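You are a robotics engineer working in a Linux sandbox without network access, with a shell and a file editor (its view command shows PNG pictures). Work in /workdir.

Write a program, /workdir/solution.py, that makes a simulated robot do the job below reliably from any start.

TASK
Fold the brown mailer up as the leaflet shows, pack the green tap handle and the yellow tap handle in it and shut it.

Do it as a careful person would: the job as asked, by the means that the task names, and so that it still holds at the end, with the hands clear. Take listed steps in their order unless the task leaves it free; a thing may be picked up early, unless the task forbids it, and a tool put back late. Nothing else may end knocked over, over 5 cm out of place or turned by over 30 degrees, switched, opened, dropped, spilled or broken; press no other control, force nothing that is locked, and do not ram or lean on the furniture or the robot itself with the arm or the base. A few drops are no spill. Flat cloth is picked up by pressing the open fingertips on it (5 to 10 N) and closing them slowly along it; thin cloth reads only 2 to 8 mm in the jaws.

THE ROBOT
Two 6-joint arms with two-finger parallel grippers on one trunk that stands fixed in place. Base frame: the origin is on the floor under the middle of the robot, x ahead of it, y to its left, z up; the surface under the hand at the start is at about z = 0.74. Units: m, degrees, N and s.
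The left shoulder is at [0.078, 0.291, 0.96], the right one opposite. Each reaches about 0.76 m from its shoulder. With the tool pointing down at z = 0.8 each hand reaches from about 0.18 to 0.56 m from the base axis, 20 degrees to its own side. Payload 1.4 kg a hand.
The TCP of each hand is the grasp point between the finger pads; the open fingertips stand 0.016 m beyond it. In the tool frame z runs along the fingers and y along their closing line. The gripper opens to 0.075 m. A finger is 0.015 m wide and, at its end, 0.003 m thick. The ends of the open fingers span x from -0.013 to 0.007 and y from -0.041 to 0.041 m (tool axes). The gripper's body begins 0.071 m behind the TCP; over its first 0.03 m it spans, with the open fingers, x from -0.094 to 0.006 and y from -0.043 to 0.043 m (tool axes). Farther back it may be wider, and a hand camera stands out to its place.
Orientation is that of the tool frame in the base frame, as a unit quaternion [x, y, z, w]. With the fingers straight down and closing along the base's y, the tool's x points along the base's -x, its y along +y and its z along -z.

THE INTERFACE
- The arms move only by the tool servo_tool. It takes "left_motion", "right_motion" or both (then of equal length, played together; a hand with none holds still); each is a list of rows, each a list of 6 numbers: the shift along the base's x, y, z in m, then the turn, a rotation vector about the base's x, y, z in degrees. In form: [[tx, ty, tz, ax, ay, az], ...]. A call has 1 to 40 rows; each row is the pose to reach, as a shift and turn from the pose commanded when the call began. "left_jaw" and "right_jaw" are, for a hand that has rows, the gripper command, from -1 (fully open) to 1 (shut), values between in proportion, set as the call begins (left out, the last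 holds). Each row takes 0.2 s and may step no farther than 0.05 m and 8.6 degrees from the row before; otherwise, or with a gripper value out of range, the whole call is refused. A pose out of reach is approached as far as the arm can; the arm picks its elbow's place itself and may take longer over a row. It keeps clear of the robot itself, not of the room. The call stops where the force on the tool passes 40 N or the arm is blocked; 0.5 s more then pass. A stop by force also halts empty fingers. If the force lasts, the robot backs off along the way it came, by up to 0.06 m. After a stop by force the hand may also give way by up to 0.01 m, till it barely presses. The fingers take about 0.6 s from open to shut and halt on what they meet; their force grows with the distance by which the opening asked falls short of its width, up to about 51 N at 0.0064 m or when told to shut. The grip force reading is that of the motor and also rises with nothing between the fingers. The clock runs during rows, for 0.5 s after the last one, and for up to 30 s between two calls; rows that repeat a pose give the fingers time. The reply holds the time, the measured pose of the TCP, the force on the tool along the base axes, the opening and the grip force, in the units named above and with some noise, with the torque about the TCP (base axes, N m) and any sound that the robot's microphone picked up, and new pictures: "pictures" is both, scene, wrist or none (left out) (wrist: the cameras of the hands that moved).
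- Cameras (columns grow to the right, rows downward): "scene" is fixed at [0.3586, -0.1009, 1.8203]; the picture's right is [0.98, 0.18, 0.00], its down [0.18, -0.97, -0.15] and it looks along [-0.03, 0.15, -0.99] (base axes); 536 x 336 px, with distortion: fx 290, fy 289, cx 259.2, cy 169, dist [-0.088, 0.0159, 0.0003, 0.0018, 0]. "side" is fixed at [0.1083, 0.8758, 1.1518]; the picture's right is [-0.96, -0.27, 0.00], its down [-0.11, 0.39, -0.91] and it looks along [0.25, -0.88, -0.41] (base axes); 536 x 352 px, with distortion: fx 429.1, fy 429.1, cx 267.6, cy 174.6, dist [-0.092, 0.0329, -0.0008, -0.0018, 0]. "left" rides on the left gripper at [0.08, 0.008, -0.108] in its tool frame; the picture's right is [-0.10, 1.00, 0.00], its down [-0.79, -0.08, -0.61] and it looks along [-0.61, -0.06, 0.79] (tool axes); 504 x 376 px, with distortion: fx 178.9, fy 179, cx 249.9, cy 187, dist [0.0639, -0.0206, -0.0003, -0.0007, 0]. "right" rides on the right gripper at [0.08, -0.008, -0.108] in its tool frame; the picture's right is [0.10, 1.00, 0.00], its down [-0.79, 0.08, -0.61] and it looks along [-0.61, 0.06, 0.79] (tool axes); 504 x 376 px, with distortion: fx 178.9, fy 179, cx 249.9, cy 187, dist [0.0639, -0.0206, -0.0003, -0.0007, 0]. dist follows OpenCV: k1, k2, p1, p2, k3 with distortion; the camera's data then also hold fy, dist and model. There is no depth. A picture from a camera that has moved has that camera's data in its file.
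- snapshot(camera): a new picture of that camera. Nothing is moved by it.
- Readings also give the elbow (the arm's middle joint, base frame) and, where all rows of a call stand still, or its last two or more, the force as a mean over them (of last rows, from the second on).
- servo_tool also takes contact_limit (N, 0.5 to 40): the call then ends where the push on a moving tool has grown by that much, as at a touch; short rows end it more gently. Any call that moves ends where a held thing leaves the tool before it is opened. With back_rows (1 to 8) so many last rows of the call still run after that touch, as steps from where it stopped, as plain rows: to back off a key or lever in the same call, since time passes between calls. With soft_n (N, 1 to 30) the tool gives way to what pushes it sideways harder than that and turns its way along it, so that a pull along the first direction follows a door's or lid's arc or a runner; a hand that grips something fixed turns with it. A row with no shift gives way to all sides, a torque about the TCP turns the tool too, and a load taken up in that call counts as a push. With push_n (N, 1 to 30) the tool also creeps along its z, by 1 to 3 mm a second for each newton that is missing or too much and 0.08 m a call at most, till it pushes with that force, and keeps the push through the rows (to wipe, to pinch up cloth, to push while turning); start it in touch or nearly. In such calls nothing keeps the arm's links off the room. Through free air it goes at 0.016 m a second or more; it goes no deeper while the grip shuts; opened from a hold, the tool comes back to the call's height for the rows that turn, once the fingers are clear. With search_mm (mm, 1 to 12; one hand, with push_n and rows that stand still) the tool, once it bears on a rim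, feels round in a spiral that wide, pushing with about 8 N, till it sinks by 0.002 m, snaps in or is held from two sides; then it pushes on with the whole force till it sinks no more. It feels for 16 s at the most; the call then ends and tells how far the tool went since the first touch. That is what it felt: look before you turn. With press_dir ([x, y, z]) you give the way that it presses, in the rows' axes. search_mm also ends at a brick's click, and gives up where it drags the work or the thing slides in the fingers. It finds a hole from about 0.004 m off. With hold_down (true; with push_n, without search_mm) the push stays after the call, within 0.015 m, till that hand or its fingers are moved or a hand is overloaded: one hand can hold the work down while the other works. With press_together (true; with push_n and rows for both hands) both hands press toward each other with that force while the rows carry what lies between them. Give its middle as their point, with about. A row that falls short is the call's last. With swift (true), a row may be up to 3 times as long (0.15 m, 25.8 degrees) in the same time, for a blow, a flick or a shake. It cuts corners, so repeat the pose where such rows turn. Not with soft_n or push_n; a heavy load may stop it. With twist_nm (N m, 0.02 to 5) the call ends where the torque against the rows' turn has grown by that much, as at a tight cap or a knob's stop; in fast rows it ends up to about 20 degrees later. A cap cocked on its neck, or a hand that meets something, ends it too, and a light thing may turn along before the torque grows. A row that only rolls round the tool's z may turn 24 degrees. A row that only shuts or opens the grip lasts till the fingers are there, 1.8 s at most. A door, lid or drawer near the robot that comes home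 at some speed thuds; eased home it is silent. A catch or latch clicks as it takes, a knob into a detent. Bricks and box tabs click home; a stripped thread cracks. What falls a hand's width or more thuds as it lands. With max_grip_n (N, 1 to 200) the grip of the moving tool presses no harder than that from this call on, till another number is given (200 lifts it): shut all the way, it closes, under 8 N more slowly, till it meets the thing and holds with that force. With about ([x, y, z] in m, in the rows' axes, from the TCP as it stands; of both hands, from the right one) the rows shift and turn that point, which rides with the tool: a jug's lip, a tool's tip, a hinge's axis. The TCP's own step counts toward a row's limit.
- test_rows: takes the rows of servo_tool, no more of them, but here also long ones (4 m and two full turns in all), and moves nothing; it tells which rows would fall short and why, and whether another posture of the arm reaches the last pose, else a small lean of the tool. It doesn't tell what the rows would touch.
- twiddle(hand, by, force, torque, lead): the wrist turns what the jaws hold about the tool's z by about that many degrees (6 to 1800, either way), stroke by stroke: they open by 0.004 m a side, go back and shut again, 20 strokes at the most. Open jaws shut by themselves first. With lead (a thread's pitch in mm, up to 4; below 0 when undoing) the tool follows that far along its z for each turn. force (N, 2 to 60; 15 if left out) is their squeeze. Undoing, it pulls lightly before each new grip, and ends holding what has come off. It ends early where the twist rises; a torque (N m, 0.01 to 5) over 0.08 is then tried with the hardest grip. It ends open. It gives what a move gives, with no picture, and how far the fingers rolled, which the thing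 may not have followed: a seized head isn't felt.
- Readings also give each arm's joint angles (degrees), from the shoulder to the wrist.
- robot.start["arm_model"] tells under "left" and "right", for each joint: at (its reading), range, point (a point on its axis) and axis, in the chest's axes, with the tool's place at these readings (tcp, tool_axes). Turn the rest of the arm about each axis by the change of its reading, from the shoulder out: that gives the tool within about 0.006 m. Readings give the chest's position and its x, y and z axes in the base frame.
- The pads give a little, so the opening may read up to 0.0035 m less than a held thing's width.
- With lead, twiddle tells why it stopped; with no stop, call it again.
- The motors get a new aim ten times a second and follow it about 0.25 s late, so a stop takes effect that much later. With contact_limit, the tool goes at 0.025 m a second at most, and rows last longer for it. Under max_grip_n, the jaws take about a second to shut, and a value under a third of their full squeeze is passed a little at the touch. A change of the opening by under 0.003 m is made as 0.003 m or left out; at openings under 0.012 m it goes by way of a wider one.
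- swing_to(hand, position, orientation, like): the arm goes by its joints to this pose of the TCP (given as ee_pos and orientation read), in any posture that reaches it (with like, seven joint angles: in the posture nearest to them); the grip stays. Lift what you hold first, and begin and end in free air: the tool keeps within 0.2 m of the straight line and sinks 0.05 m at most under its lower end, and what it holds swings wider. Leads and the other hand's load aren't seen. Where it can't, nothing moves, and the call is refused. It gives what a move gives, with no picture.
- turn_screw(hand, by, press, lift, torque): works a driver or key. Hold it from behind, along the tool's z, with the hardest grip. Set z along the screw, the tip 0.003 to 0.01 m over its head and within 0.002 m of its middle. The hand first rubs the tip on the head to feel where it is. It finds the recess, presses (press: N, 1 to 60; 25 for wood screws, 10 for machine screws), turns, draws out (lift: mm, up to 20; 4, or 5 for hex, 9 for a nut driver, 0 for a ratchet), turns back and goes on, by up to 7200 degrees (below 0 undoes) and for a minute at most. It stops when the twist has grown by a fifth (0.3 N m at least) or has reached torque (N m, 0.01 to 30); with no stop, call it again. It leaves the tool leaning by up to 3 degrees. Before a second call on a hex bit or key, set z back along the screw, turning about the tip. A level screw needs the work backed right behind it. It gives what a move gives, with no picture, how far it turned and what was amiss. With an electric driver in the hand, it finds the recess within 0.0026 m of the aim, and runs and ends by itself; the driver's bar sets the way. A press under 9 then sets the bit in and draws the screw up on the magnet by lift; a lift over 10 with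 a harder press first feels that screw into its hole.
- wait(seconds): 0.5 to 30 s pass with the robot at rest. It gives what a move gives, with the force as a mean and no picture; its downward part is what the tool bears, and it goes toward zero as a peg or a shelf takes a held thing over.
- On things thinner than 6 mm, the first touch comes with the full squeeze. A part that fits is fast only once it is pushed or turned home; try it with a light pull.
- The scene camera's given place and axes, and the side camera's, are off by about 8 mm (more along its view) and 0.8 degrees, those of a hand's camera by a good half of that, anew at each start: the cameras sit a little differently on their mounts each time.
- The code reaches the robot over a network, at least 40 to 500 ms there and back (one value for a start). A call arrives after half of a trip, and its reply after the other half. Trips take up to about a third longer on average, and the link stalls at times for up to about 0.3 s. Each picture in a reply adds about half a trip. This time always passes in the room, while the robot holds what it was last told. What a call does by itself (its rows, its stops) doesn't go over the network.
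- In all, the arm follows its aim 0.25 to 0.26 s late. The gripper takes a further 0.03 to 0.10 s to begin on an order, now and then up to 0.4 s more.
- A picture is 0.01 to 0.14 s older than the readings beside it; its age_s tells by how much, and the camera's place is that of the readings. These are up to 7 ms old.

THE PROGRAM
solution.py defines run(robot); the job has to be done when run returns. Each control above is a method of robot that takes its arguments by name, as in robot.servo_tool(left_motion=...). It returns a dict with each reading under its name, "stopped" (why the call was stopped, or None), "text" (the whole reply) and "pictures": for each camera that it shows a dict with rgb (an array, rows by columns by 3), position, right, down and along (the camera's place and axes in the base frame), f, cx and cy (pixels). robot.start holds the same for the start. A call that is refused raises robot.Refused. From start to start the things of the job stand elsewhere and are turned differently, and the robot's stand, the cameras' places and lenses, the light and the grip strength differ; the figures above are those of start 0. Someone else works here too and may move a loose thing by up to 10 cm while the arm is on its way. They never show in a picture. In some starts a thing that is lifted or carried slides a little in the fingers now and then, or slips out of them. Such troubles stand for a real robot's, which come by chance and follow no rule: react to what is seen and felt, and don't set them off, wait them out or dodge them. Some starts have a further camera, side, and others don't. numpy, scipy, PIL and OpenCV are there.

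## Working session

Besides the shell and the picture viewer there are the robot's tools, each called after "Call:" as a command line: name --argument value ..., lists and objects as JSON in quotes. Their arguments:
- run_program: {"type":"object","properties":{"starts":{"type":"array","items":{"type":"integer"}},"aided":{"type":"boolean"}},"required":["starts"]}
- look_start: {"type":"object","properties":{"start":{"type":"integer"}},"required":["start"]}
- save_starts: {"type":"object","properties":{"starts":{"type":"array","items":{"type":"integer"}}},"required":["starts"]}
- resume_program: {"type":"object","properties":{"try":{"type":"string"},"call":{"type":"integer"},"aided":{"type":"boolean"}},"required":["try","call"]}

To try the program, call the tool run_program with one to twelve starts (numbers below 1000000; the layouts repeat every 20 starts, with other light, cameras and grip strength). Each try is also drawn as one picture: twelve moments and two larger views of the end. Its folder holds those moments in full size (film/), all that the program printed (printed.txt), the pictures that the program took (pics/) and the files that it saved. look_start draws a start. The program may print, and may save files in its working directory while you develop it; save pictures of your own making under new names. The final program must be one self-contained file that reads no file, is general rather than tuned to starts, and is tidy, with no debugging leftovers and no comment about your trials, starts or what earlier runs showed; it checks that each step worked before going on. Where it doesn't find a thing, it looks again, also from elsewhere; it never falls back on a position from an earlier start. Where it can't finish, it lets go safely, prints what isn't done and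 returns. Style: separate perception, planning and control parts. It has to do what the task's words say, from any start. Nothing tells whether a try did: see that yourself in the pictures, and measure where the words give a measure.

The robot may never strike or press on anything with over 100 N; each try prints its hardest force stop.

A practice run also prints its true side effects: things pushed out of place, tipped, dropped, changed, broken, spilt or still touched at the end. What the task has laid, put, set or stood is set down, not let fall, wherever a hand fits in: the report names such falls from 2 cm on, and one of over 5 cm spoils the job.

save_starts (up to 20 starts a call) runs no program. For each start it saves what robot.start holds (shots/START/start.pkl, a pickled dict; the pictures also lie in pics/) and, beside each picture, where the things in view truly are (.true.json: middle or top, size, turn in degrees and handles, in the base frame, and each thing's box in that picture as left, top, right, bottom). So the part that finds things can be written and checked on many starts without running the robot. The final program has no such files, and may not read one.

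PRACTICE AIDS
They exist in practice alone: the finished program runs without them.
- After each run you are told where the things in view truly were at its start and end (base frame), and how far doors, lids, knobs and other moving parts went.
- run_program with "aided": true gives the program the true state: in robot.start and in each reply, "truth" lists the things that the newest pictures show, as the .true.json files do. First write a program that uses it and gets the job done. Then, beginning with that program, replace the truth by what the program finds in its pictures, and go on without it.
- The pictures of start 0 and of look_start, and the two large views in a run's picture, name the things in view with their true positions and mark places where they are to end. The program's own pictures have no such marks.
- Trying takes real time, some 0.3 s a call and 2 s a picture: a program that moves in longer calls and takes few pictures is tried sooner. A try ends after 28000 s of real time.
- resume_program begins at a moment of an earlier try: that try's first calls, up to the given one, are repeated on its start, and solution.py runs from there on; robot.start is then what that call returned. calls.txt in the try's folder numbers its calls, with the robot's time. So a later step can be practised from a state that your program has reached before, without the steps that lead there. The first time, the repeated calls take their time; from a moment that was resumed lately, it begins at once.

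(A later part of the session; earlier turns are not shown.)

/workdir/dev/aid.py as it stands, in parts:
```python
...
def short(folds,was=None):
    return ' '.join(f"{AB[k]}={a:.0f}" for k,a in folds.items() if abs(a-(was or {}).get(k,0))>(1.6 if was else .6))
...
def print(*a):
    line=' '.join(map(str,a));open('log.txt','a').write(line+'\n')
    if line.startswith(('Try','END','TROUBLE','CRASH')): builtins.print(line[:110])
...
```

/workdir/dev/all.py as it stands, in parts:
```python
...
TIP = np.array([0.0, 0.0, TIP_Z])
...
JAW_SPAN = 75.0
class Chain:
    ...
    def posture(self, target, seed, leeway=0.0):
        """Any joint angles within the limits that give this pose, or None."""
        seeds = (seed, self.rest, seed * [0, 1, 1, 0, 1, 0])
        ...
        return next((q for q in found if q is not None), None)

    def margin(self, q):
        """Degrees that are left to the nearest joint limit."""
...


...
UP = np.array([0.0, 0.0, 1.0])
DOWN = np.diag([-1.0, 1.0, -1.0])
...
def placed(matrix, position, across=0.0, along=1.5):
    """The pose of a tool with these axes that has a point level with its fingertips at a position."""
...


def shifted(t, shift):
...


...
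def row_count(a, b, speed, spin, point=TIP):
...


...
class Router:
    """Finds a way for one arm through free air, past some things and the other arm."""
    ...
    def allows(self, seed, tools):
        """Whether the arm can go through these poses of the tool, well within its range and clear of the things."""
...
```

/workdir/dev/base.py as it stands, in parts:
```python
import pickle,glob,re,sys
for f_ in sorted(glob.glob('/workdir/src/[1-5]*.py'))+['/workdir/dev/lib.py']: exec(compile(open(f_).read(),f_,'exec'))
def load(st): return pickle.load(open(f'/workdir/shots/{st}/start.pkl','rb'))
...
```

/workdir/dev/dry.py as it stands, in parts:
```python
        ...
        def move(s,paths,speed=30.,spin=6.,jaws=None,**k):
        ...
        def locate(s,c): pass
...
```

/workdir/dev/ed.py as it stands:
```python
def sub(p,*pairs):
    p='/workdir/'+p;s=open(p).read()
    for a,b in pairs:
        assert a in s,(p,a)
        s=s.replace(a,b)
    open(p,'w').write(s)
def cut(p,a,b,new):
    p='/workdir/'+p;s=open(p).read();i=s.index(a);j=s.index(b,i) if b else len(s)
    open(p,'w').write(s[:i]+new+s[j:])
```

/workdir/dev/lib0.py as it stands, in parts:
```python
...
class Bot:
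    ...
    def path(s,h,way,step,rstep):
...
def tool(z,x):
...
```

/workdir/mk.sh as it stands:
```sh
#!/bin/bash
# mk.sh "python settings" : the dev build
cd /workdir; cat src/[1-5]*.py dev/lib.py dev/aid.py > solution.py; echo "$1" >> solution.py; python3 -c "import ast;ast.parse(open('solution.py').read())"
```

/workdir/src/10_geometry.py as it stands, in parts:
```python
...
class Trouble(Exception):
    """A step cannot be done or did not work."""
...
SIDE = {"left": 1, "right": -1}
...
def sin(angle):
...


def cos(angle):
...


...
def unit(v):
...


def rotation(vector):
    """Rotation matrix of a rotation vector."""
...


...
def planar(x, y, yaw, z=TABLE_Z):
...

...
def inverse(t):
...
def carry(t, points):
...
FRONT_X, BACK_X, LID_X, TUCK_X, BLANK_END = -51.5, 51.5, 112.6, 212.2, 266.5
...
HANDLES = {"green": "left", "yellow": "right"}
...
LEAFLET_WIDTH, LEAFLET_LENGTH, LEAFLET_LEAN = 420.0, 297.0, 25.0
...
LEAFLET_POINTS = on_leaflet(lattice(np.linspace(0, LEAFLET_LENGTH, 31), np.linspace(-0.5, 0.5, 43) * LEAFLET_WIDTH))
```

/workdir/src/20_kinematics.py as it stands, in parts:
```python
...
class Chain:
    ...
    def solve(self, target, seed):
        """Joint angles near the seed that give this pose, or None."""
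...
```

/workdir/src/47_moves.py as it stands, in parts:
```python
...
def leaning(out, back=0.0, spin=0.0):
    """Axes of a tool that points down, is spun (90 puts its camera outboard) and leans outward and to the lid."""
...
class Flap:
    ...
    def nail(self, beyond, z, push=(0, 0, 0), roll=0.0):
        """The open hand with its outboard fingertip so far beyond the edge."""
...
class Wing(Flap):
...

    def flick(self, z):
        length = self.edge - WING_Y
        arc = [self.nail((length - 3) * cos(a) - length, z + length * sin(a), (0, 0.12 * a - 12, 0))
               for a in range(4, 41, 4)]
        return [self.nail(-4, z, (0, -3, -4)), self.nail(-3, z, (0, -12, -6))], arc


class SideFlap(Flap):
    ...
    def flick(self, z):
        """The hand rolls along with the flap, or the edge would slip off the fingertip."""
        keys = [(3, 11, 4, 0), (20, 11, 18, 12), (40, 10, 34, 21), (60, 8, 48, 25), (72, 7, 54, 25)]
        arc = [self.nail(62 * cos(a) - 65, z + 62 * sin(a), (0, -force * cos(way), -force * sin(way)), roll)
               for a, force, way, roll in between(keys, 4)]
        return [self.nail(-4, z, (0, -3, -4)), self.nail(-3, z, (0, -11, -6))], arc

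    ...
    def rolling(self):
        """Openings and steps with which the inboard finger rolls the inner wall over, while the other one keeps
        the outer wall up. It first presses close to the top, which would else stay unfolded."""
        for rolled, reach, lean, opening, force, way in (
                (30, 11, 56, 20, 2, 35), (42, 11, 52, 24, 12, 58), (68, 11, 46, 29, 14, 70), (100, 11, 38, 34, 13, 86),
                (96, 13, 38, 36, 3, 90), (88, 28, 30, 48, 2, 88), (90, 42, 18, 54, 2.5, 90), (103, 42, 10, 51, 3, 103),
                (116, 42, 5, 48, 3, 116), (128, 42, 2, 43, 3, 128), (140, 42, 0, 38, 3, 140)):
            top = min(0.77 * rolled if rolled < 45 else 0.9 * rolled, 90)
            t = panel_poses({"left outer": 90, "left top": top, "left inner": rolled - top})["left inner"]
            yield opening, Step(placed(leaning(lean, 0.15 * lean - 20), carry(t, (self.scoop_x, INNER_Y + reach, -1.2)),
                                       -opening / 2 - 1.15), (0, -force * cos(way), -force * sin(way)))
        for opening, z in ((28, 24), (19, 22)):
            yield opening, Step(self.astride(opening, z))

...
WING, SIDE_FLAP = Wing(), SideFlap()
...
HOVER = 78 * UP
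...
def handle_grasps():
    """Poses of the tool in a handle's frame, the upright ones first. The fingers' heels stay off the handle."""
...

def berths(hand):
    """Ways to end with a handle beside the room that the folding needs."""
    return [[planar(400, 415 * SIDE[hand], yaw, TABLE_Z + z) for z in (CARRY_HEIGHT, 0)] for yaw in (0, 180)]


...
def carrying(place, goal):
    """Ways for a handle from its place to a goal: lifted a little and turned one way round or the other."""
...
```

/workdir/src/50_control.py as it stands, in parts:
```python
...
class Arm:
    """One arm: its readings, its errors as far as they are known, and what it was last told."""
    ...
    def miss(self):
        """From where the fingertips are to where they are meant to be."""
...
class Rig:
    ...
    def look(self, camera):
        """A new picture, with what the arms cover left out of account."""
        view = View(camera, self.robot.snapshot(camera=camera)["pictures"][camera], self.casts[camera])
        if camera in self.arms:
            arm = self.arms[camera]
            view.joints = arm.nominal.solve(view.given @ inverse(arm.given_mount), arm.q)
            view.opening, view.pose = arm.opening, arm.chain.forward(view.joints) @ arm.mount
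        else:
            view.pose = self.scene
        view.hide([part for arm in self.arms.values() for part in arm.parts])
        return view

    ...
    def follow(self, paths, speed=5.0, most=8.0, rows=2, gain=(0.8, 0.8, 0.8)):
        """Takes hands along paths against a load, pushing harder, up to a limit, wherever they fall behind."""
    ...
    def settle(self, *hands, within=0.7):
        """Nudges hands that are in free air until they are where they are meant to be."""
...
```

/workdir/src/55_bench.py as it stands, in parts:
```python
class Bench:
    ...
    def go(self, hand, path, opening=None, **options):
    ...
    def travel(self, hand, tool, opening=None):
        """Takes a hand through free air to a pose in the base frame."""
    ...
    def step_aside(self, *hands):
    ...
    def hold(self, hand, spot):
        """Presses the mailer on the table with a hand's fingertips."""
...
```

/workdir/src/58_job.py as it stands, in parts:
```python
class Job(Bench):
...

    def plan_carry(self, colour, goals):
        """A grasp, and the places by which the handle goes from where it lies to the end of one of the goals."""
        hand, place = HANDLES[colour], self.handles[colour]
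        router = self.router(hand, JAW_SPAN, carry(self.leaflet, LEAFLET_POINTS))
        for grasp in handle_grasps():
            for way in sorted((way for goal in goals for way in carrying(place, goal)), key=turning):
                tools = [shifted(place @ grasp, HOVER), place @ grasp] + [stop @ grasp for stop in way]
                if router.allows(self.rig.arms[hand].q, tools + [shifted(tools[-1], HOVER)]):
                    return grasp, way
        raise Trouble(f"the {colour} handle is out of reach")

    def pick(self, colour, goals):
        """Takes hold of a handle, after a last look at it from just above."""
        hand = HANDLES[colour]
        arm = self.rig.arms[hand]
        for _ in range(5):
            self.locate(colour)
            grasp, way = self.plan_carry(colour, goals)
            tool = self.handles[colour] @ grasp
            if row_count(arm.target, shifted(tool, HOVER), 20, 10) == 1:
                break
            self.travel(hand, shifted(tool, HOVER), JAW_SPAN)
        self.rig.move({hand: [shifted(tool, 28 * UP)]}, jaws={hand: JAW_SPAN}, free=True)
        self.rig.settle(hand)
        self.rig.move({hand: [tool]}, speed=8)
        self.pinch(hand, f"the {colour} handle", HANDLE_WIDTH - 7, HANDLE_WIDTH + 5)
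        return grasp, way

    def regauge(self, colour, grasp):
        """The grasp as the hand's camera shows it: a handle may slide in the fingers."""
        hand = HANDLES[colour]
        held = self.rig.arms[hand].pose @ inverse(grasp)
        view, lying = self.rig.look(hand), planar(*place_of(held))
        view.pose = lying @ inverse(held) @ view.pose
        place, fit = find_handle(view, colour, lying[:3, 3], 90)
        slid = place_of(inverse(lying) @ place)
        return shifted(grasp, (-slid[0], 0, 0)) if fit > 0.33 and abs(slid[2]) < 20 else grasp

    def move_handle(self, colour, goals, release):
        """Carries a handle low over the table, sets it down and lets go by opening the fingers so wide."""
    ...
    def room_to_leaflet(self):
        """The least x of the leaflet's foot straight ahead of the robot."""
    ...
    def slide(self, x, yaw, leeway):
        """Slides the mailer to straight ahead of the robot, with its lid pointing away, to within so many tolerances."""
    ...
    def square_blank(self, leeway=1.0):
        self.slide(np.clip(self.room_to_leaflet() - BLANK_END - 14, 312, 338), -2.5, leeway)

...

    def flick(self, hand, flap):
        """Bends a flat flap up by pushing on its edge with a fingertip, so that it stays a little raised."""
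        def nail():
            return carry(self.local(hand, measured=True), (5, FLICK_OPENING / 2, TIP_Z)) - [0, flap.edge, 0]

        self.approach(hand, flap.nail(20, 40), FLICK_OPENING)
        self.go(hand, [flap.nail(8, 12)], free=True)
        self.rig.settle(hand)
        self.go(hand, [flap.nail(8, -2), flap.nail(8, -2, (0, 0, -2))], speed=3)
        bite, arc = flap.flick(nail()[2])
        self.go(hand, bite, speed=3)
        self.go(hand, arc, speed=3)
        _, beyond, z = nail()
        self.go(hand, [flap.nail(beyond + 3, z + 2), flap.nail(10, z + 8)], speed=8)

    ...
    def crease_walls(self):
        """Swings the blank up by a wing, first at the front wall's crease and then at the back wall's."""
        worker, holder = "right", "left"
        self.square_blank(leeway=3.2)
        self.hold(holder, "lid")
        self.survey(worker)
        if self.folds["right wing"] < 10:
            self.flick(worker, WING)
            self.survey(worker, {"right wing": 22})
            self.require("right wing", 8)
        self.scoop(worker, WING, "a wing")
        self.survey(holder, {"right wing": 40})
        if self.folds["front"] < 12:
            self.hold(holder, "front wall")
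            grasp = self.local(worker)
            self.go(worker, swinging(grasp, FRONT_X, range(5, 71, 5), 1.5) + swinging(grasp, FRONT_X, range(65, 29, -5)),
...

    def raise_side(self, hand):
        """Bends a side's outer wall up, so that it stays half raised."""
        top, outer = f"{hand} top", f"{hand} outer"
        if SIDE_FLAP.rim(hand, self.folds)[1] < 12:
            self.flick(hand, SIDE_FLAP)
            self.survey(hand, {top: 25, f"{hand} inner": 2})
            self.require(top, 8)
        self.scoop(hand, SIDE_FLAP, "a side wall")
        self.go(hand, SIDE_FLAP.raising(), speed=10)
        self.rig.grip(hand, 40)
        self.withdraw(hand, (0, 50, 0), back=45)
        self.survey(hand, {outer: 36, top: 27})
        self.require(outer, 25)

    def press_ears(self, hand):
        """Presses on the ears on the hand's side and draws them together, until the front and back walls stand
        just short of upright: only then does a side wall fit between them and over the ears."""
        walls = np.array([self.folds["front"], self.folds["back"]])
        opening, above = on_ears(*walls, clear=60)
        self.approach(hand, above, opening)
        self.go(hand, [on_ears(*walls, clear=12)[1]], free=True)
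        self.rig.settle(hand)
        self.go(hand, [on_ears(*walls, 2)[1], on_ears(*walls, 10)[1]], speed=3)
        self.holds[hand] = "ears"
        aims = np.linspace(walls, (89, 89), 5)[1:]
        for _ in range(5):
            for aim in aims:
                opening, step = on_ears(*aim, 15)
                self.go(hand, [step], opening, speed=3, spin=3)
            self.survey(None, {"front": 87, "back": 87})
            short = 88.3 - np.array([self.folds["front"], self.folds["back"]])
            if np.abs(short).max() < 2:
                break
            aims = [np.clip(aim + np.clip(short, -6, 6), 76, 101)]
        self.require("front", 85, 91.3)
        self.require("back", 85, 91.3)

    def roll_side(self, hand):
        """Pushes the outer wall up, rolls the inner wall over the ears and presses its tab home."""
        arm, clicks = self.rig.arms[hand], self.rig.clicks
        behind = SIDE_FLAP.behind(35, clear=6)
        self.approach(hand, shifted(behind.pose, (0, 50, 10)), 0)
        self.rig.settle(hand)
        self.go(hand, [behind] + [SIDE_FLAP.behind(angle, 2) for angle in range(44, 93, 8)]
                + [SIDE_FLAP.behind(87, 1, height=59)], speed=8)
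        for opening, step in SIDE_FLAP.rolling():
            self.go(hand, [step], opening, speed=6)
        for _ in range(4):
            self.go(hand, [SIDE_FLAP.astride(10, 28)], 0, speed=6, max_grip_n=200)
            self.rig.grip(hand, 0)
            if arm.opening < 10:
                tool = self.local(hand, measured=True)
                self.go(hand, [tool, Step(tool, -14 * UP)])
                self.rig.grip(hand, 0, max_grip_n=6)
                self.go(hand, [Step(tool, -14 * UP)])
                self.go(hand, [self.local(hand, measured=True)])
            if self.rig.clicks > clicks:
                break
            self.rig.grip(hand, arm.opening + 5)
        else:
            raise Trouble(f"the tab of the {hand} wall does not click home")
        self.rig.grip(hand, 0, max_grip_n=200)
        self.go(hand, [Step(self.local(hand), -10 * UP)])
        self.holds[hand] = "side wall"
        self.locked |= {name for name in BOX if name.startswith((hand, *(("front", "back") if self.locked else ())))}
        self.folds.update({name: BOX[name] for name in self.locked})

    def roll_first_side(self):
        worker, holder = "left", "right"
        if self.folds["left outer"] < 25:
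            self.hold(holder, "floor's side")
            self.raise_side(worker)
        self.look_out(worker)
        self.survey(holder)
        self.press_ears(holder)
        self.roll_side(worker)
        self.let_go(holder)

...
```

```bash
cd /workdir; cat > /tmp/e.py <<'E'
import sys;sys.path.insert(0,'/workdir/dev')
from ed import *
sub('src/50_control.py',('''            view.joints = arm.nominal.solve(view.given @ inverse(arm.given_mount), arm.q)
''','''            joints = arm.nominal.solve(view.given @ inverse(arm.given_mount), arm.q)
            view.joints = arm.q if joints is None else joints
'''))
sub('src/58_job.py',('''        for opening, step in SIDE_FLAP.rolling():
            self.go(hand, [step], opening, speed=6)
''','''        for number, (opening, step) in enumerate(SIDE_FLAP.rolling()):
            self.go(hand, [step], opening, speed=6)
            if number == 0:
                self.follow(hand, [step] * 3, most=4, rows=1, gain=(0.8, 0, 0.8))
            if number > 4 and abs(arm.miss[1]) > 12:
                raise Trouble(f"the {hand} wall does not roll over")
'''),('''            aims = [np.clip(aim + np.clip(short, -6, 6), 76, 101)]
''','''            aims = [np.clip(aim + np.clip(0.55 * short + 0.45 * short.mean(), -6, 6), 76, 101)]
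'''),('''    def flick(self, hand, flap):
''','''    def flick(self, hand, flap, force):
'''),("flap.flick(nail()[2])","flap.flick(nail()[2], force)"),("self.flick(worker, WING)","self.flick(worker, WING, 12)"),
("self.flick(hand, SIDE_FLAP)","self.flick(hand, SIDE_FLAP, force)"),
('''    def raise_side(self, hand):
        """Bends a side's outer wall up, so that it stays half raised."""''','''    def raise_side(self, hand, force):
        """Bends a side's outer wall up, so that it stays half raised. The force is that on the flap's edge."""'''),
('''            self.hold(holder, "floor's side")
            self.raise_side(worker)''','''            self.hold(holder, "floor's side")
            self.raise_side(worker, 8)'''),("self.raise_side(worker)","self.raise_side(worker, 11)"))
sub('src/47_moves.py',('''    def flick(self, z):
        length''','''    def flick(self, z, force):
        length'''),("(0, 0.12 * a - 12, 0))","(0, force * (a / 100 - 1), 0))"),("(0, -12, -6))], arc","(0, -force, -6))], arc"),
('''    def flick(self, z):
        """The hand''','''    def flick(self, z, force):
        """The hand'''),
("keys = [(3, 11, 4, 0), (20, 11, 18, 12), (40, 10, 34, 21), (60, 8, 48, 25), (72, 7, 54, 25)]","keys = [(3, force, 4, 0), (20, force, 18, 12), (40, force - 1, 34, 21), (60, 7.5, 48, 25), (72, 7, 54, 25)]"),
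("(0, -force * cos(way), -force * sin(way)), roll)\n               for a, force, way, roll","(0, -push * cos(way), -push * sin(way)), roll)\n               for a, push, way, roll"),
("(0, -11, -6))], arc","(0, -force, -6))], arc"),("(30, 11, 56, 20, 2, 35)","(28, 9, 56, 20, 2, 35)"))
E
python3 /tmp/e.py; cat src/20_kinematics.py src/45_routes.py | head -260; cat dev/dry.py
```

```text
# ======================================================================================
# Kinematics
# ======================================================================================

JOINTS = [0, 1, 3, 4, 5, 6]
TIP_Z = 16.0
TIP = np.array([0.0, 0.0, TIP_Z])
LEEWAY = 8.0
JAW_SPAN = 75.0


class Chain:
    """An arm's kinematics, from the model that the robot gives of itself."""

    def __init__(self, model, chest):
        self.rest = np.array(model["at"])[JOINTS]
        self.limits = np.array(model["range"])[JOINTS]
        self.points = carry(chest, np.array(model["point"])[JOINTS] * 1000)
        self.axes = unit(np.array(model["axis"])[JOINTS]) @ chest[:3, :3].T
        x, _, z = model["tool_axes"]
        self.tool = chest @ pose(axes(z, x), np.array(model["tcp"]) * 1000)

    def corrected(self, offsets):
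        """The chain of an arm whose joints truly stand so far beyond their readings."""
        chain = copy(self)
        chain.rest = self.rest - offsets
        return chain

    def joints(self, q):
        """The tool's pose, and a point on each joint's axis and that axis."""
        r, t = np.eye(3), np.zeros(3)
        points, directions = np.empty((6, 3)), np.empty((6, 3))
        for i in range(6):
            points[i], directions[i] = r @ self.points[i] + t, r @ self.axes[i]
            r = r @ rotation(self.axes[i] * (q[i] - self.rest[i]))
            t = points[i] - r @ self.points[i]
        return pose(r, t) @ self.tool, points, directions

    def forward(self, q):
        return self.joints(q)[0]

    def jacobian(self, q, point=(0, 0, 0)):
        """Shift (mm) of a point of the tool and turn (radians) for a radian of each joint."""
        tool, points, directions = self.joints(q)
        return tool, np.vstack([np.cross(directions, carry(tool, point) - points).T, directions.T])

    def weight(self, q):
        """Roughly the torque (N mm) that the arm's weight puts on each joint."""
        tool, points, directions = self.joints(q)
        middles = np.array([(points[1] + points[2]) / 2, (points[2] + points[3]) / 2, points[4],
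                            carry(tool, (-30, 0, -100))])
        borne = np.arange(6)[:, None] <= [1, 2, 3, 5]
        return (np.cross(directions[:, None], middles - points[:, None])[..., 2] * borne) @ [-13.7, -9.8, -4.9, -7.8]

    def solve(self, target, seed):
        """Joint angles near the seed that give this pose, or None."""
        q = np.array(seed, float)
        weight = np.array([1, 1, 1, 200, 200, 200.0])
        for _ in range(40):
            tool, jacobian = self.jacobian(q)
            error = weight * np.r_[target[:3, 3] - tool[:3, 3],
                                   np.radians(rotation_vector(target[:3, :3] @ tool[:3, :3].T))]
            if np.abs(error).max() < 0.01:
                return q
            a = jacobian * weight[:, None]
            step = np.degrees(np.linalg.solve(a.T @ a + np.eye(6), a.T @ error))
            q += step * min(1.0, 20.0 / np.abs(step).max())
        return None

    def reach(self, target, seed, leeway=0.0):
        """Joint angles near the seed and within the limits that give this pose, or None.
        At a limit the fingertips keep their place, and the tool may be turned by the leeway."""
        def errors(q):
            tool = self.forward(q)
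            return np.r_[5 * (carry(tool, TIP) - carry(target, TIP)), rotation_vector(target @ inverse(tool))]

        q = self.solve(target, seed)
        if q is not None and self.margin(q) > 2:
            return q
        if leeway:
            low, high = (self.limits + [2, -2]).T
            fit = least_squares(errors, np.clip(seed, low + 0.1, high - 0.1), bounds=(low, high), max_nfev=30)
            return fit.x if np.linalg.norm(fit.fun) < leeway else None

    def posture(self, target, seed, leeway=0.0):
        """Any joint angles within the limits that give this pose, or None."""
        seeds = (seed, self.rest, seed * [0, 1, 1, 0, 1, 0])
        found = (self.reach(target, start, allowed) for allowed in (0.0, leeway) for start in seeds)
        return next((q for q in found if q is not None), None)

    def margin(self, q):
        """Degrees that are left to the nearest joint limit."""
        return min((q - self.limits[:, 0]).min(), (self.limits[:, 1] - q).min())


def box_points(low, high, spacing=10.0):
    """Points on the faces of a box."""
    ticks = [np.linspace(a, b, max(2, int(round((b - a) / spacing)) + 1)) for a, b in zip(low, high)]
    grid = np.stack(np.meshgrid(*ticks), axis=-1).reshape(-1, 3)
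    return grid[((grid == low) | (grid == high)).any(axis=1)]


def finger_points(opening):
    """Points on the finger on the tool's +y side, in the tool's frame."""
    profile = np.array([(16, -4, 2.3), (0, -19, 4.9), (-10, -29, 6.8), (-30, -50, 14), (-40, -68, 18.5),
                        (-50, -94, 23), (-58, -94, 24)])
    points = []
    for z in np.r_[np.arange(16, -10, -3.0), np.arange(-10, -59, -6.0)]:
        heel, thick = (np.interp(-z, -profile[:, 0], profile[:, k]) for k in (1, 2))
        for x in np.linspace(heel, 7, int((7 - heel) / (3 if z > -10 else 7)) + 2):
            points += [(x, opening / 2 + t, z) for t in (0, thick)]
    return np.array(points)


@lru_cache
def hand_parts(opening):
    """Points on each of the gripper's parts, in the tool's frame: fingers, body, motors, camera."""
    angles, heights = lattice(np.arange(0, 360, 20), np.arange(-190, -85, 10)).T
    finger = finger_points(opening)
    return [finger, finger * [1, -1, 1], box_points((-94, -43, -88), (6, 43, -58)),
            np.c_[-44 + 30 * cos(angles), 30 * sin(angles), heights],
            box_points((-10, -12, -122), (70, 12, -106)), box_points((68, -20, -122), (94, 20, -95))]


def hand_cloud(opening):
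    return np.vstack(hand_parts(round(opening)))


def link_balls(chain, q):
    """Middles and radii of balls that cover the arm's links and wrist motors."""
    _, points, directions = chain.joints(q)
    middles = [*np.linspace(points[1], points[2], 8), *np.linspace(points[2], points[3], 10),
               points[3] + 15 * directions[3], points[3] - 15 * directions[3],
               *(points[4] + reach * directions[4] for reach in (-40, -15, 10, 32))]
    return np.array(middles), np.array([45.0] * 8 + [40.0] * 12 + [38.0] * 4)


BALL = unit(box_points((-1, -1, -1), (1, 1, 1), 0.4))


def arm_parts(chain, q, opening):
    """Points on each of an arm's parts, in the base frame."""
    middles, radii = link_balls(chain, q)
    balls = middles[:, None] + radii[:, None, None] * BALL
    return ([carry(chain.forward(q), part) for part in hand_parts(round(opening))]
            + [link.reshape(-1, 3) for link in np.split(balls, [8, 20])])


def trunk_distance(points):
    """Distance from the space that the robot keeps free before its trunk."""
    beyond = np.stack([points[:, 0] - 165.0, points[:, 2] - 915.0, np.abs(points[:, 1]) - 450.0], axis=1)
    return np.linalg.norm(np.maximum(beyond, 0), axis=1) + np.minimum(beyond.max(axis=1), 0)


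HAND_CORNERS = hand_cloud(JAW_SPAN)[ConvexHull(hand_cloud(JAW_SPAN)).vertices]


def trunk_gap(chain, q):
    middles, radii = link_balls(chain, q)
    return min(trunk_distance(carry(chain.forward(q), HAND_CORNERS)).min(), (trunk_distance(middles) - radii)[8:].min())


DETOURS = [(0, 0, 60), (0, 0, 130), (0, 70, 20), (0, 80, 90), (0, 160, 60), (0, 150, 150), (-70, 0, 120),
           (-70, 120, 120), (60, 80, 120)]


class Router:
    """Finds a way for one arm through free air, past some things and the other arm."""

    def __init__(self, chain, side, opening, things, other):
        self.chain, self.side = chain, side
        cloud = hand_cloud(opening)
        self.cloud = cloud[np.unique(np.round(cloud / 9), axis=0, return_index=True)[1]]
        self.trees = cKDTree(things), cKDTree(other)

    def gaps(self, q):
        """The gaps to the things, the other arm, the table and the trunk."""
        hand = carry(self.chain.forward(q), self.cloud)
        middles, radii = (part[8:] for part in link_balls(self.chain, q))
        gaps = [min(tree.query(hand, distance_upper_bound=45)[0].min(),
                    (tree.query(middles, distance_upper_bound=90)[0] - radii).min()) for tree in self.trees]
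        return np.array(gaps + [min(distance(hand).min(), (distance(middles) - radii).min())
                                for distance in (lambda p: p[:, 2] - TABLE_Z, trunk_distance)])

    def marks(self, q):
        return carry(self.chain.forward(q), [TIP, (90, 0, -110), (-94, 0, -60), (-44, 0, -200)])

    def span(self, a, b):
        """About how far the hand goes between two postures."""
        return max(np.linalg.norm(self.marks(a) - self.marks(b), axis=1).max(), 2.0 * np.abs(a - b).max())

    def stops(self, q):
        """Postures near this one that may lead round an obstacle."""
        tool = self.chain.forward(q)
        poses = [tool @ pose(None, (0, 0, -50))] + [shifted(tool, np.multiply(d, (1, self.side, 1))) for d in DETOURS]
        return [s for s in (self.chain.solve(t, q) for t in poses) if s is not None and self.chain.margin(s) > 8]

    def route(self, start, end, room):
        """Postures from start to end, the ends left out. Less room is asked for near an end that has less."""
        ends = [(self.marks(q), self.gaps(q)) for q in (start, end)]

        def clear(q):
            marks = self.marks(q)
            need = np.min([gaps - 3 + 0.25 * np.linalg.norm(marks - at, axis=1).max() for at, gaps in ends], axis=0)
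            return np.all(self.gaps(q) >= np.minimum(need, room * np.array([1, 1, 1, 0.5])))

        def open_between(a, b):
            line = np.linspace(a, b, int(self.span(a, b) / 10) + 2)[1:-1]
            return all(map(clear, line[2::5])) and all(map(clear, line))

        if open_between(start, end):
            return []
        rest = self.chain.solve(placed(DOWN, (360, 330 * self.side, TABLE_Z + 200)), self.chain.rest)
        nodes = [start, end] + list(filter(clear, self.stops(start) + self.stops(end)
                                           + self.stops((start + end) / 2) + [rest]))
        costs = np.array([[self.span(a, b) + 40 for b in nodes] for a in nodes])
        checked = set()
        while True:
            before = dijkstra(costs, indices=1, return_predecessors=True)[1]
            if before[0] < 0:
                return None
            way = [0]
            while way[-1] != 1:
                way.append(before[way[-1]])
            for i, j in zip(way, way[1:]):
                if (i, j) not in checked and not open_between(nodes[i], nodes[j]):
                    costs[i, j] = costs[j, i] = np.inf
                    break
                checked.add((i, j))
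            else:
                return [nodes[i] for i in way[1:-1]]

    def allows(self, seed, tools):
        """Whether the arm can go through these poses of the tool, well within its range and clear of the things."""
        q = self.chain.posture(tools[0], seed)
        for tool in tools:
            q = None if q is None else self.chain.solve(tool, q)
            if q is None or self.chain.margin(q) < 6 or np.any(self.gaps(q) < [15, 15, 0, 8]):
                return False
        return True

    def plan(self, start, target):
        """Tool poses that lead from a posture to the target."""
        end = self.chain.posture(target, start, LEEWAY)
        for room in () if end is None else (28.0, 18.0, 10.0):
            stops = self.route(start, end, room)
            if stops is not None:
                stops = [start] + stops + [end]
                return [self.chain.forward(q) for a, b in zip(stops, stops[1:])
                        for q in np.linspace(a, b, int(self.span(a, b) / 30) + 2)[1:]]
        raise Unreachable("an arm has no free way to where it has to go")


"""usage: dry.py start [leaflet x] : runs the job kinematically and reports tight spots"""
import sys,json
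from base import *
import base
G=base.__dict__
def dry(st,leaf=None,first=1,until=99,force=None):
    S=load(st);T={}
    for f in glob.glob(f'/workdir/shots/{st}/pics/*.true.json'):
        for x in json.load(open(f))['things']: T[x['name']]=x
    class Fake: start=S
    worst={}
    class Dry(Rig):
        def call(s,*a,**k): s.clicks+=1;return s.reply
        def look(s,c): return None
        def play(s,aims,options): s.aims=aims
        def grip(s,h,o,**k): s.arms[h].opening=o;s.clicks+=1
        def move(s,paths,speed=30.,spin=6.,jaws=None,**k):
            for h,o in (jaws or {}).items(): s.arms[h].opening=o
            Q={h:s.arms[h].trace(subdivide(Step(s.arms[h].target,s.arms[h].push),p,speed,spin)) for h,p in paths.items()}
            Rig.move(s,paths,speed,spin,jaws,**{**k,'free':False});g=dict(arms=99,trunk=99,low=99,joint=99,leaf=99,handle=99)
            for h in Q:
                a=s.arms[h];other=cKDTree(np.vstack(s.arms[OTHER[h]].parts));lf=cKDTree(carry(job.leaflet,LEAFLET_POINTS))
                hd=cKDTree(np.vstack([np.zeros((1,3))]+[carry(p,HANDLE_POINTS) for p in job.handles.values() if abs(p[1,3])>150]))
                for q,aim in zip(Q[h],s.aims[h]):
                    parts=arm_parts(a.chain,q,a.opening);P=np.vstack(parts[:6]+parts[7:])
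                    for n,val in dict(arms=other.query(P,distance_upper_bound=30)[0].min(),leaf=lf.query(P,distance_upper_bound=40)[0].min(),handle=hd.query(P,distance_upper_bound=30)[0].min(),
                        trunk=min(trunk_distance(P).min(),trunk_distance(np.vstack(arm_parts(a.chain,aim,a.opening)[:6]+arm_parts(a.chain,aim,a.opening)[7:])).min()),joint=a.chain.margin(aim),low=np.vstack(parts[2:6]+parts[7:])[:,2].min()-TABLE_Z).items(): g[n]=min(g[n],val)
                a.q=a.goal.copy();a.aim=s.aims[h][-1]
            fr='/'.join(f.name for f in traceback.extract_stack() if hasattr(Job,f.name) and f.name not in('go','follow','travel','__init__'))+':'+str([f.lineno for f in traceback.extract_stack() if hasattr(Job,f.name) and f.name!='__init__'][0])
            for n,lim in dict(arms=10,trunk=5,low=10,joint=7,leaf=20,handle=15).items():
                if g[n]<lim and not(n=='handle' and 'pa' in fr): worst.setdefault(fr,{});worst[fr][n]=round(min(g[n],worst[fr].get(n,99)))
    class J(Job):
        def look(s,c): return None
        def measure(s,*a): pass
        def locate(s,c): pass
        def regauge(s,c,g): return g
        def pinch(s,h,w,*a): s.rig.arms[h].opening=35 if 'handle' in w else 2
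    job=J(Dry(Fake));job.place=true_place(T);job.leaflet=planar(leaf or LEAF[st],LEAFY[st],0)
    job.handles={c:planar(*np.array(T[c+' tap handle']['centre'][:2])*1000,T[c+' tap handle']['yaw']) for c in HANDLES}
    for h,a in job.rig.arms.items(): a.q=a.chain.posture(aside(h),a.q);a.give_in()
    if force:
        st=(st,*force);job.handles={c:berths(h)[0][1] for c,h in HANDLES.items()};job.place=planar(*force);J.slide=lambda s,*x,**k:None
        if first>5: job.folds.update({'back':72,'lid':-35,'right wing':22,'front':28})
        if first>9: job.folds.update(BOX)
    for k,(what,step) in list(enumerate(STEPS))[first:until]:
        t0=time.time()
        try: step(job)
        except Trouble as e: print(st,k,'TROUBLE',e,[f'{f.name}:{f.lineno}' for f in traceback.extract_tb(e.__traceback__)][1:]);break
        finally:
            for fr,w in worst.items(): print(st,k,fr,w)
            worst.clear()
LEAF=[593,605,595,708,616,607,611,599,621,733,781,619,613,611,713,596,609,607,606,605]
LEAFY=[122,-20,-31,19,-9,-46,-197,76,61,-115,-54,-147,-85,-38,86,20,-165,43,139,-167]
if __name__=='__main__':
    a=sys.argv[1:]
    for st in eval(a[0]+','): dry(st,*map(eval,a[1:]))
```

Call:
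look_start --start 10

```text
time_s: 0.0
left_ee_pos: [0.2903, 0.4143, 0.9499]
left_orientation: [-0.006, 1.0, -0.001, -0.01]
left_wrist_force: [-0.3, 0.0, 0.3]
left_moment: [0.02, 0.01, 0.02]
left_gripper_width: 0.075
left_grasp_force: 0.0
left_joint angles: [-22.5, 7.0, 0.0, 104.3, 69.9, 90.4, -21.8]
left_elbow: [0.108, 0.32, 1.2219]
right_ee_pos: [0.3283, -0.2174, 0.9506]
right_orientation: [-0.005, 1.0, 0.006, 0.0]
right_wrist_force: [-0.3, 0.1, 0.4]
right_moment: [0.01, 0.03, -0.01]
right_gripper_width: 0.075
right_grasp_force: 0.1
right_joint angles: [14.5, 11.3, 0.0, 98.8, 69.7, 89.3, 13.9]
right_elbow: [0.13, -0.282, 1.2188]
chest position: [0.0001, 0.0001, 0.96]
chest axes: [[1.0, 0.0, 0.0], [0.0, 1.0, 0.0], [0.0, 0.0, 1.0]]
pictures: runs/091_start10/pics/000_scene.png, runs/091_start10/pics/000_right.png, runs/091_start10/pics/000_left.png, runs/091_start10/pics/000_side.png
```

```bash
cd /workdir; python3 -c "
import cv2,numpy as np
a=cv2.imread('runs/091_start10/pics/000_scene.png');b=cv2.imread('runs/091_start10/pics/000_side.png');print(a.shape,b.shape)
cv2.imwrite('v/s.png',cv2.resize(a,None,fx=1200/a.shape[1],fy=1200/a.shape[1],interpolation=cv2.INTER_CUBIC))"; python3 - <<'E'
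import json,glob
T={}
for f in glob.glob('/workdir/shots/10/pics/*.true.json'):
    for x in json.load(open(f))['things']: T[x['name']]=x
for k,x in T.items():
    if 'mailer ' not in k: print(k,{a:b for a,b in x.items() if a not in('name','box')})
E
sed -n '/^BLANK_END\|^FRONT_X\|^BACK_X\|^LEAFLET\|^CARD\|^EAR_Y\|^OUTER_Y\|^LID_X/p' src/10_geometry.py
```

```text
(336, 536, 3) (352, 536, 3)
brown mailer {'centre': [0.512, -0.14, 0.741], 'size': [0.206, 0.103, 0.003], 'yaw': 118.0, 'tilt': 0, 'foot_top_z': [0.74, 0.743]}
green tap handle {'centre': [0.699, 0.298, 0.749], 'size': [0.15, 0.038, 0.018], 'yaw': -130.0, 'tilt': 0, 'foot_top_z': [0.74, 0.758]}
yellow tap handle {'centre': [0.397, -0.43, 0.749], 'size': [0.15, 0.038, 0.018], 'yaw': -70.0, 'tilt': 0, 'foot_top_z': [0.74, 0.758]}
CARD = 3.0
FRONT_X, BACK_X, LID_X, TUCK_X, BLANK_END = -51.5, 51.5, 112.6, 212.2, 266.5
EAR_Y, WING_Y, OUTER_Y, TOP_Y, INNER_Y, RIM_Y = 99.9, 91.9, 103.3, 164.3, 171.1, 230.0
LEAFLET_WIDTH, LEAFLET_LENGTH, LEAFLET_LEAN = 420.0, 297.0, 25.0
LEAFLET_POINTS = on_leaflet(lattice(np.linspace(0, LEAFLET_LENGTH, 31), np.linspace(-0.5, 0.5, 43) * LEAFLET_WIDTH))
```

View /workdir/v/s.png

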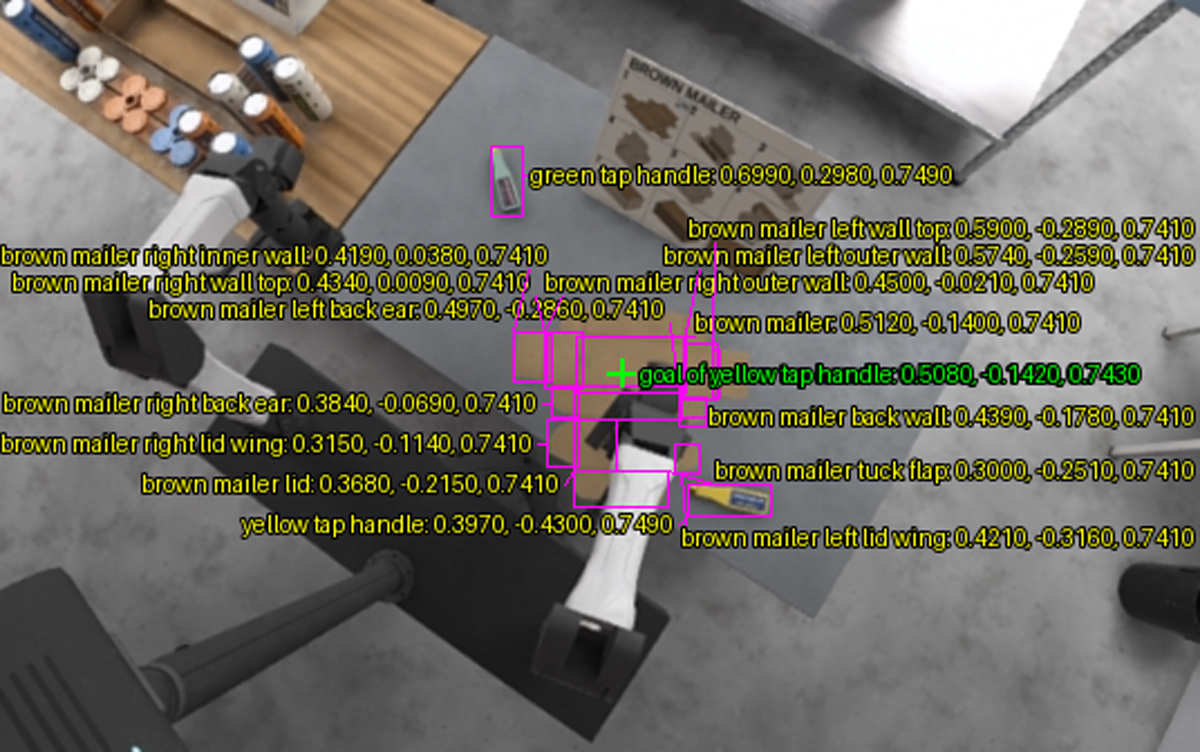

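```bash
cd /workdir/dev; for X in 360 380 396; do python3 dry.py 10 None 3 6 "($X,0,-2.5)" 2>&1 | cut -c1-220; done; python3 - <<'E'
from base import *
S=load(10)
a=Arm('left',S)
print(a.chain.limits, a.chain.points.round(), a.chain.tool[:3,3])
for x in (600,640,680,720,760):
    for spin in (0,90,-90):
        for lean in range(0,80,2):
            q=a.chain.posture(placed(leaning(0,-lean,spin),(x,291,745)),a.q)
            if q is not None and a.chain.margin(q)>6: print(x,spin,lean,q.round());break
E
```

```text
(10, 380, 0, -2.5) 5 fold_back_ears/fold_ears/approach:284 {'joint': 4}
(10, 396, 0, -2.5) 4 raise_back_wall:239 {'joint': 3}
(10, 396, 0, -2.5) 4 raise_back_wall:240 {'joint': 6}
(10, 396, 0, -2.5) 4 raise_back_wall/withdraw:245 {'joint': 3}
(10, 396, 0, -2.5) 4 raise_back_wall/survey/look_out:247 {'joint': 6}
(10, 396, 0, -2.5) 5 fold_back_ears/fold_ears/approach:284 {'joint': 1}
(10, 396, 0, -2.5) 5 fold_back_ears/fold_ears:284 {'joint': 2}
[[-148.  173.]
 [ -88.  118.]
 [   2.  175.]
 [ -88.   88.]
 [   2.  178.]
 [-118.  118.]] [[  60.  300.  919.]
 [  79.  308.  960.]
 [ 108.  320. 1222.]
 [ 339.  416. 1189.]
 [ 374.  430. 1114.]
 [ 337.  415. 1080.]] [290.4 414.4 949.8]
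600 0 12 [ 1. 79. 26. 63. 90.  1.]
600 90 2 [  6.  82.  20.  75.  90. -84.]
600 -90 2 [-4. 80. 25. 73. 90. 86.]
640 0 22 [ 1. 75. 35. 48. 90.  1.]
640 90 12 [  6.  78.  31.  60.  91. -84.]
640 -90 12 [-4. 77. 33. 59. 89. 86.]
680 0 30 [ 1. 80. 28. 42. 90.  1.]
680 90 20 [  6.  84.  19.  56.  92. -85.]
680 -90 20 [-4. 82. 24. 54. 89. 86.]
720 0 40 [ 1. 80. 31. 28. 91.  1.]
720 90 30 [  5.  85.  23.  42.  93. -85.]
720 -90 30 [-4. 83. 26. 41. 88. 87.]
760 0 50 [ 1. 86. 26. 18. 91.  1.]
760 90 42 [  5.  85.  29.  24.  94. -86.]
760 -90 42 [-4. 84. 31. 23. 88. 87.]
```

```bash
cd /workdir; cat > /tmp/e.py <<'E'
import sys;sys.path.insert(0,'/workdir/dev')
from ed import *
sub('src/47_moves.py',('''def berths(hand):''','''def fetching(hand, place):
    """Ways for shut fingers to push a handle broadside toward its berth, the upright ones first."""
    across = place[:3, 1] * np.sign(place[:3, 1] @ (berths(hand)[0][1] - place)[:3, 3])
    start = carry(place, (8, 0, 5)) - 36 * across
    axis = unit(np.cross(start - (80, 290 * SIDE[hand], 0), UP))
    return [[placed(rotation(lean * axis) @ place[:3, :3] @ rotation([0, 0, flip]) @ DOWN, start + shift)
             for shift in (50 * UP, 0 * UP, 100 * across, 90 * across + 50 * UP)]
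            for lean in range(0, 60, 6) for flip in (0, 180)]


def berths(hand):'''))
cut('src/58_job.py','    def plan_carry(','        self.rig.move({hand: [shifted(tool, 28 * UP)]}','''    def plan_carry(self, colour, goals):
        """A grasp, and the places by which the handle goes from where it lies to the end of one of the goals."""
        hand, place = HANDLES[colour], self.handles[colour]
        router = self.router(hand, JAW_SPAN, carry(self.leaflet, LEAFLET_POINTS))
        for grasp in handle_grasps():
            for way in sorted((way for goal in goals for way in carrying(place, goal)), key=turning):
                tools = [shifted(place @ grasp, HOVER), place @ grasp] + [stop @ grasp for stop in way]
                if router.allows(self.rig.arms[hand].q, tools + [shifted(tools[-1], HOVER)]):
                    return grasp, way
        return None, None

    def fetch(self, colour):
        """Pushes a handle that no grasp reaches some way toward its berth."""
        hand = HANDLES[colour]
        router = self.router(hand, 0, carry(self.leaflet, LEAFLET_POINTS))
        tools = next((way for way in fetching(hand, self.handles[colour]) if router.allows(self.rig.arms[hand].q, way)), None)
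        if tools is None:
            raise Trouble(f"the {colour} handle is out of reach")
        self.travel(hand, tools[0], 0)
        self.rig.settle(hand)
        self.rig.move({hand: tools[1:]}, speed=8)
        self.step_aside(hand)

    def pick(self, colour, goals):
        """Takes hold of a handle, after a last look at it from just above."""
        hand = HANDLES[colour]
        for _ in range(8):
            self.locate(colour)
            grasp, way = self.plan_carry(colour, goals)
            if grasp is None:
                self.fetch(colour)
                continue
            tool = self.handles[colour] @ grasp
            if row_count(self.rig.arms[hand].target, shifted(tool, HOVER), 20, 10) == 1:
                break
            self.travel(hand, shifted(tool, HOVER), JAW_SPAN)
        else:
            raise Trouble(f"the {hand} hand does not get over the {colour} handle")
''')
sub('src/58_job.py',('''        self.slide(np.clip(self.room_to_leaflet() - BLANK_END - 14, 312, 338), -2.5, leeway)''',
'''        """The blank is to lie short of the leaflet, clear of the trunk and, but for its very edge, on the table."""
        room = self.room_to_leaflet()
        self.slide(np.clip(room - BLANK_END - 14, 312, max(338, room - TABLE_DEPTH + 95)), -2.5, leeway)'''))
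sub('src/10_geometry.py',("LEAFLET_WIDTH, LEAFLET_LENGTH, LEAFLET_LEAN = 420.0, 297.0, 25.0\n","LEAFLET_WIDTH, LEAFLET_LENGTH, LEAFLET_LEAN = 420.0, 297.0, 25.0\nTABLE_DEPTH = 487.0  # from the leaflet's foot to the near edge\n"))
E
python3 /tmp/e.py; cd dev; python3 - <<'E'
from base import *
S=load(10);a=Arm('left',S)
p=planar(699,298,-130)
r=Router(a.chain,1,0,carry(planar(781,-54,0),LEAFLET_POINTS),np.zeros((1,3)))
for k,w in enumerate(fetching('left',p)):
    if r.allows(a.q,w): print(k//2*6,k%2,[carry(t,TIP).round() for t in w],w[0][:3,2]);break
E
cd ..; ./mk.sh "UNTIL=6;TRIES=2;TRACE=('slide','fetch');PEEK=('scene',)"
```

```text
42 1 [array([722., 270., 796.]), array([722., 270., 746.]), array([646., 334., 746.]), array([653., 328., 796.])] [ 0.67 -0.02 -0.74]
```

Call:
run_program --starts '[230,250]' --aided true

```text
start 230: the program ran to its end; ended at 153 s after 89 calls; force stops 0; side effects: none; picture: runs/092_start230/film.png
truly, at the start (base frame, m): brown mailer middle [0.512, -0.14, 0.741], turned 118.0 degrees; green tap handle middle [0.699, 0.298, 0.749], turned -130.0 degrees; brown mailer inside top [0.508, -0.142, 0.743], turned 118.0 degrees; yellow tap handle middle [0.397, -0.43, 0.749], turned -70.0 degrees; brown mailer left lid wing middle [0.421, -0.316, 0.741], turned to 0.0 degrees (shut 90.0, open 0.0); brown mailer tuck flap middle [0.3, -0.251, 0.741], turned to -0.0 degrees (shut 90.0, open 0.0); brown mailer left back ear middle [0.497, -0.286, 0.741], turned to 0.0 degrees (shut 90.0, open 0.0); brown mailer lid middle [0.368, -0.215, 0.741], turned to -0.0 degrees (shut 90.0, open 0.0); brown mailer right inner wall middle [0.419, 0.038, 0.741], turned to -0.0 degrees (shut 90.0, open 0.0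)
truly, at the end (base frame, m): brown mailer middle [0.512, -0.14, 0.741], turned 118.0 degrees; green tap handle middle [0.719, 0.282, 0.749], turned -125.0 degrees; brown mailer inside top [0.508, -0.142, 0.743], turned 118.0 degrees; yellow tap handle middle [0.397, -0.43, 0.749], turned -70.0 degrees; brown mailer left lid wing middle [0.421, -0.316, 0.741], turned to 0.0 degrees (shut 90.0, open 0.0); brown mailer tuck flap middle [0.3, -0.251, 0.741], turned to -0.0 degrees (shut 90.0, open 0.0); brown mailer lid middle [0.368, -0.215, 0.741], turned to -0.0 degrees (shut 90.0, open 0.0); brown mailer left back ear middle [0.497, -0.286, 0.741], turned to 0.0 degrees (shut 90.0, open 0.0)
truly, parts that move: brown mailer left lid wing turns from 90 (shut) to 0 (open) degrees: 0 at the start, 0 to 0 on the way, 0 at the end; brown mailer tuck flap turns from 90 (shut) to 0 (open) degrees: -0 at the start, -0 to -0 on the way, -0 at the end; brown mailer left back ear turns from 90 (shut) to 0 (open) degrees: 0 at the start, 0 to 0 on the way, 0 at the end; brown mailer lid turns from 90 (shut) to 0 (open) degrees: -0 at the start, -0 to -0 on the way, -0 at the end; brown mailer right inner wall turns from 90 (shut) to 0 (open) degrees: -0 at the start, -0 to -0 on the way, -0 at the end; brown mailer back wall turns from 90 (shut) to 0 (open) degrees: -0 at the start, -0 to -0 on the way, -0 at the end; brown mailer left inner wall turns from 90 (shut) to 0 (open) degrees: -0 at the start, -0 to -0 on the way, -0 at the end; brown mailer right wall top turns from 90 (shut) to 0 (open) degrees: -0 at the start, -0 to -0 on the way, -0 at the end
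Try 1 to lay the handles aside: the left fingers did not get hold of the green handle.
Try 2 to lay the handles aside: the green handle is nowhere to be seen.
TROUBLE 1 lay the handles aside

start 250: the program ran to its end; ended at 208 s after 101 calls; force stops 1, the hardest at 40 N; side effects: none; picture: runs/092_start250/film.png
truly, at the start (base frame, m): brown mailer middle [0.512, -0.14, 0.741], turned 118.0 degrees; green tap handle middle [0.699, 0.298, 0.749], turned -130.0 degrees; brown mailer inside top [0.508, -0.142, 0.743], turned 118.0 degrees; yellow tap handle middle [0.397, -0.43, 0.749], turned -70.0 degrees; brown mailer tuck flap middle [0.3, -0.251, 0.741], turned to -0.0 degrees (shut 90.0, open 0.0); brown mailer left lid wing middle [0.421, -0.316, 0.741], turned to 0.0 degrees (shut 90.0, open 0.0); brown mailer lid middle [0.368, -0.215, 0.741], turned to -0.0 degrees (shut 90.0, open 0.0); brown mailer left back ear middle [0.497, -0.286, 0.741], turned to 0.0 degrees (shut 90.0, open 0.0)
truly, at the end (base frame, m): brown mailer middle [0.512, -0.14, 0.741], turned 118.0 degrees; green tap handle middle [0.699, 0.298, 0.749], turned -130.0 degrees; brown mailer inside top [0.508, -0.142, 0.743], turned 118.0 degrees; yellow tap handle middle [0.397, -0.43, 0.749], turned -70.0 degrees; brown mailer left back ear middle [0.497, -0.286, 0.741], turned to 0.0 degrees (shut 90.0, open 0.0); brown mailer back wall middle [0.439, -0.178, 0.741], turned to -0.0 degrees (shut 90.0, open 0.0); brown mailer left lid wing middle [0.421, -0.316, 0.741], turned to 0.0 degrees (shut 90.0, open 0.0); brown mailer lid middle [0.368, -0.215, 0.741], turned to -0.0 degrees (shut 90.0, open 0.0); brown mailer left outer wall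 middle [0.574, -0.259, 0.741], turned to -0.0 degrees (shut 90.0, open 0.0); brown mailer left wall top middle [0.59, -0.289, 0.741], turned to -0.0 degrees (shut 90.0, open 0.0); brown mailer tuck flap middle [0.3, -0.251, 0.741], turned to -0.0 degrees (shut 90.0, open 0.0); brown mailer left inner wall middle [0.605, -0.318, 0.741], turned to -0.0 degrees (shut 90.0, open 0.0); brown mailer right back ear middle [0.384, -0.069, 0.741], turned to 0.0 degrees (shut 90.0, open 0.0); brown mailer left front ear middle [0.64, -0.211, 0.741], turned to -0.0 degrees (shut 90.0, open 0.0); brown mailer right lid wing middle [0.315, -0.114, 0.741], turned to 0.0 degrees (shut 90.0, open 0.0); brown mailer front wall middle [0.584, -0.102, 0.741], turned to 0.0 degrees (shut 90.0, open 0.0)
truly, parts that move: brown mailer tuck flap turns from 90 (shut) to 0 (open) degrees: -0 at the start, -0 to -0 on the way, -0 at the end; brown mailer left lid wing turns from 90 (shut) to 0 (open) degrees: 0 at the start, 0 to 0 on the way, 0 at the end; brown mailer lid turns from 90 (shut) to 0 (open) degrees: -0 at the start, -0 to -0 on the way, -0 at the end; brown mailer left back ear turns from 90 (shut) to 0 (open) degrees: 0 at the start, 0 to 0 on the way, 0 at the end; brown mailer back wall turns from 90 (shut) to 0 (open) degrees: -0 at the start, -0 to -0 on the way, -0 at the end; brown mailer left inner wall turns from 90 (shut) to 0 (open) degrees: -0 at the start, -0 to -0 on the way, -0 at the end; brown mailer right inner wall turns from 90 (shut) to 0 (open) degrees: -0 at the start, -0 to -0 on the way, -0 at the end; brown mailer right wall top turns from 90 (shut) to 0 (open) degrees: -0 at the start, -0 to -0 on the way, -0 at the end
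Try 1 to find the things and calibrate the arms: a move ended early: stopped in row 11 (left hand): the arm wa
Try 1 to lay the handles aside: the green handle is out of reach.
Try 2 to lay the handles aside: the green handle is out of reach.
TROUBLE 1 lay the handles aside
```

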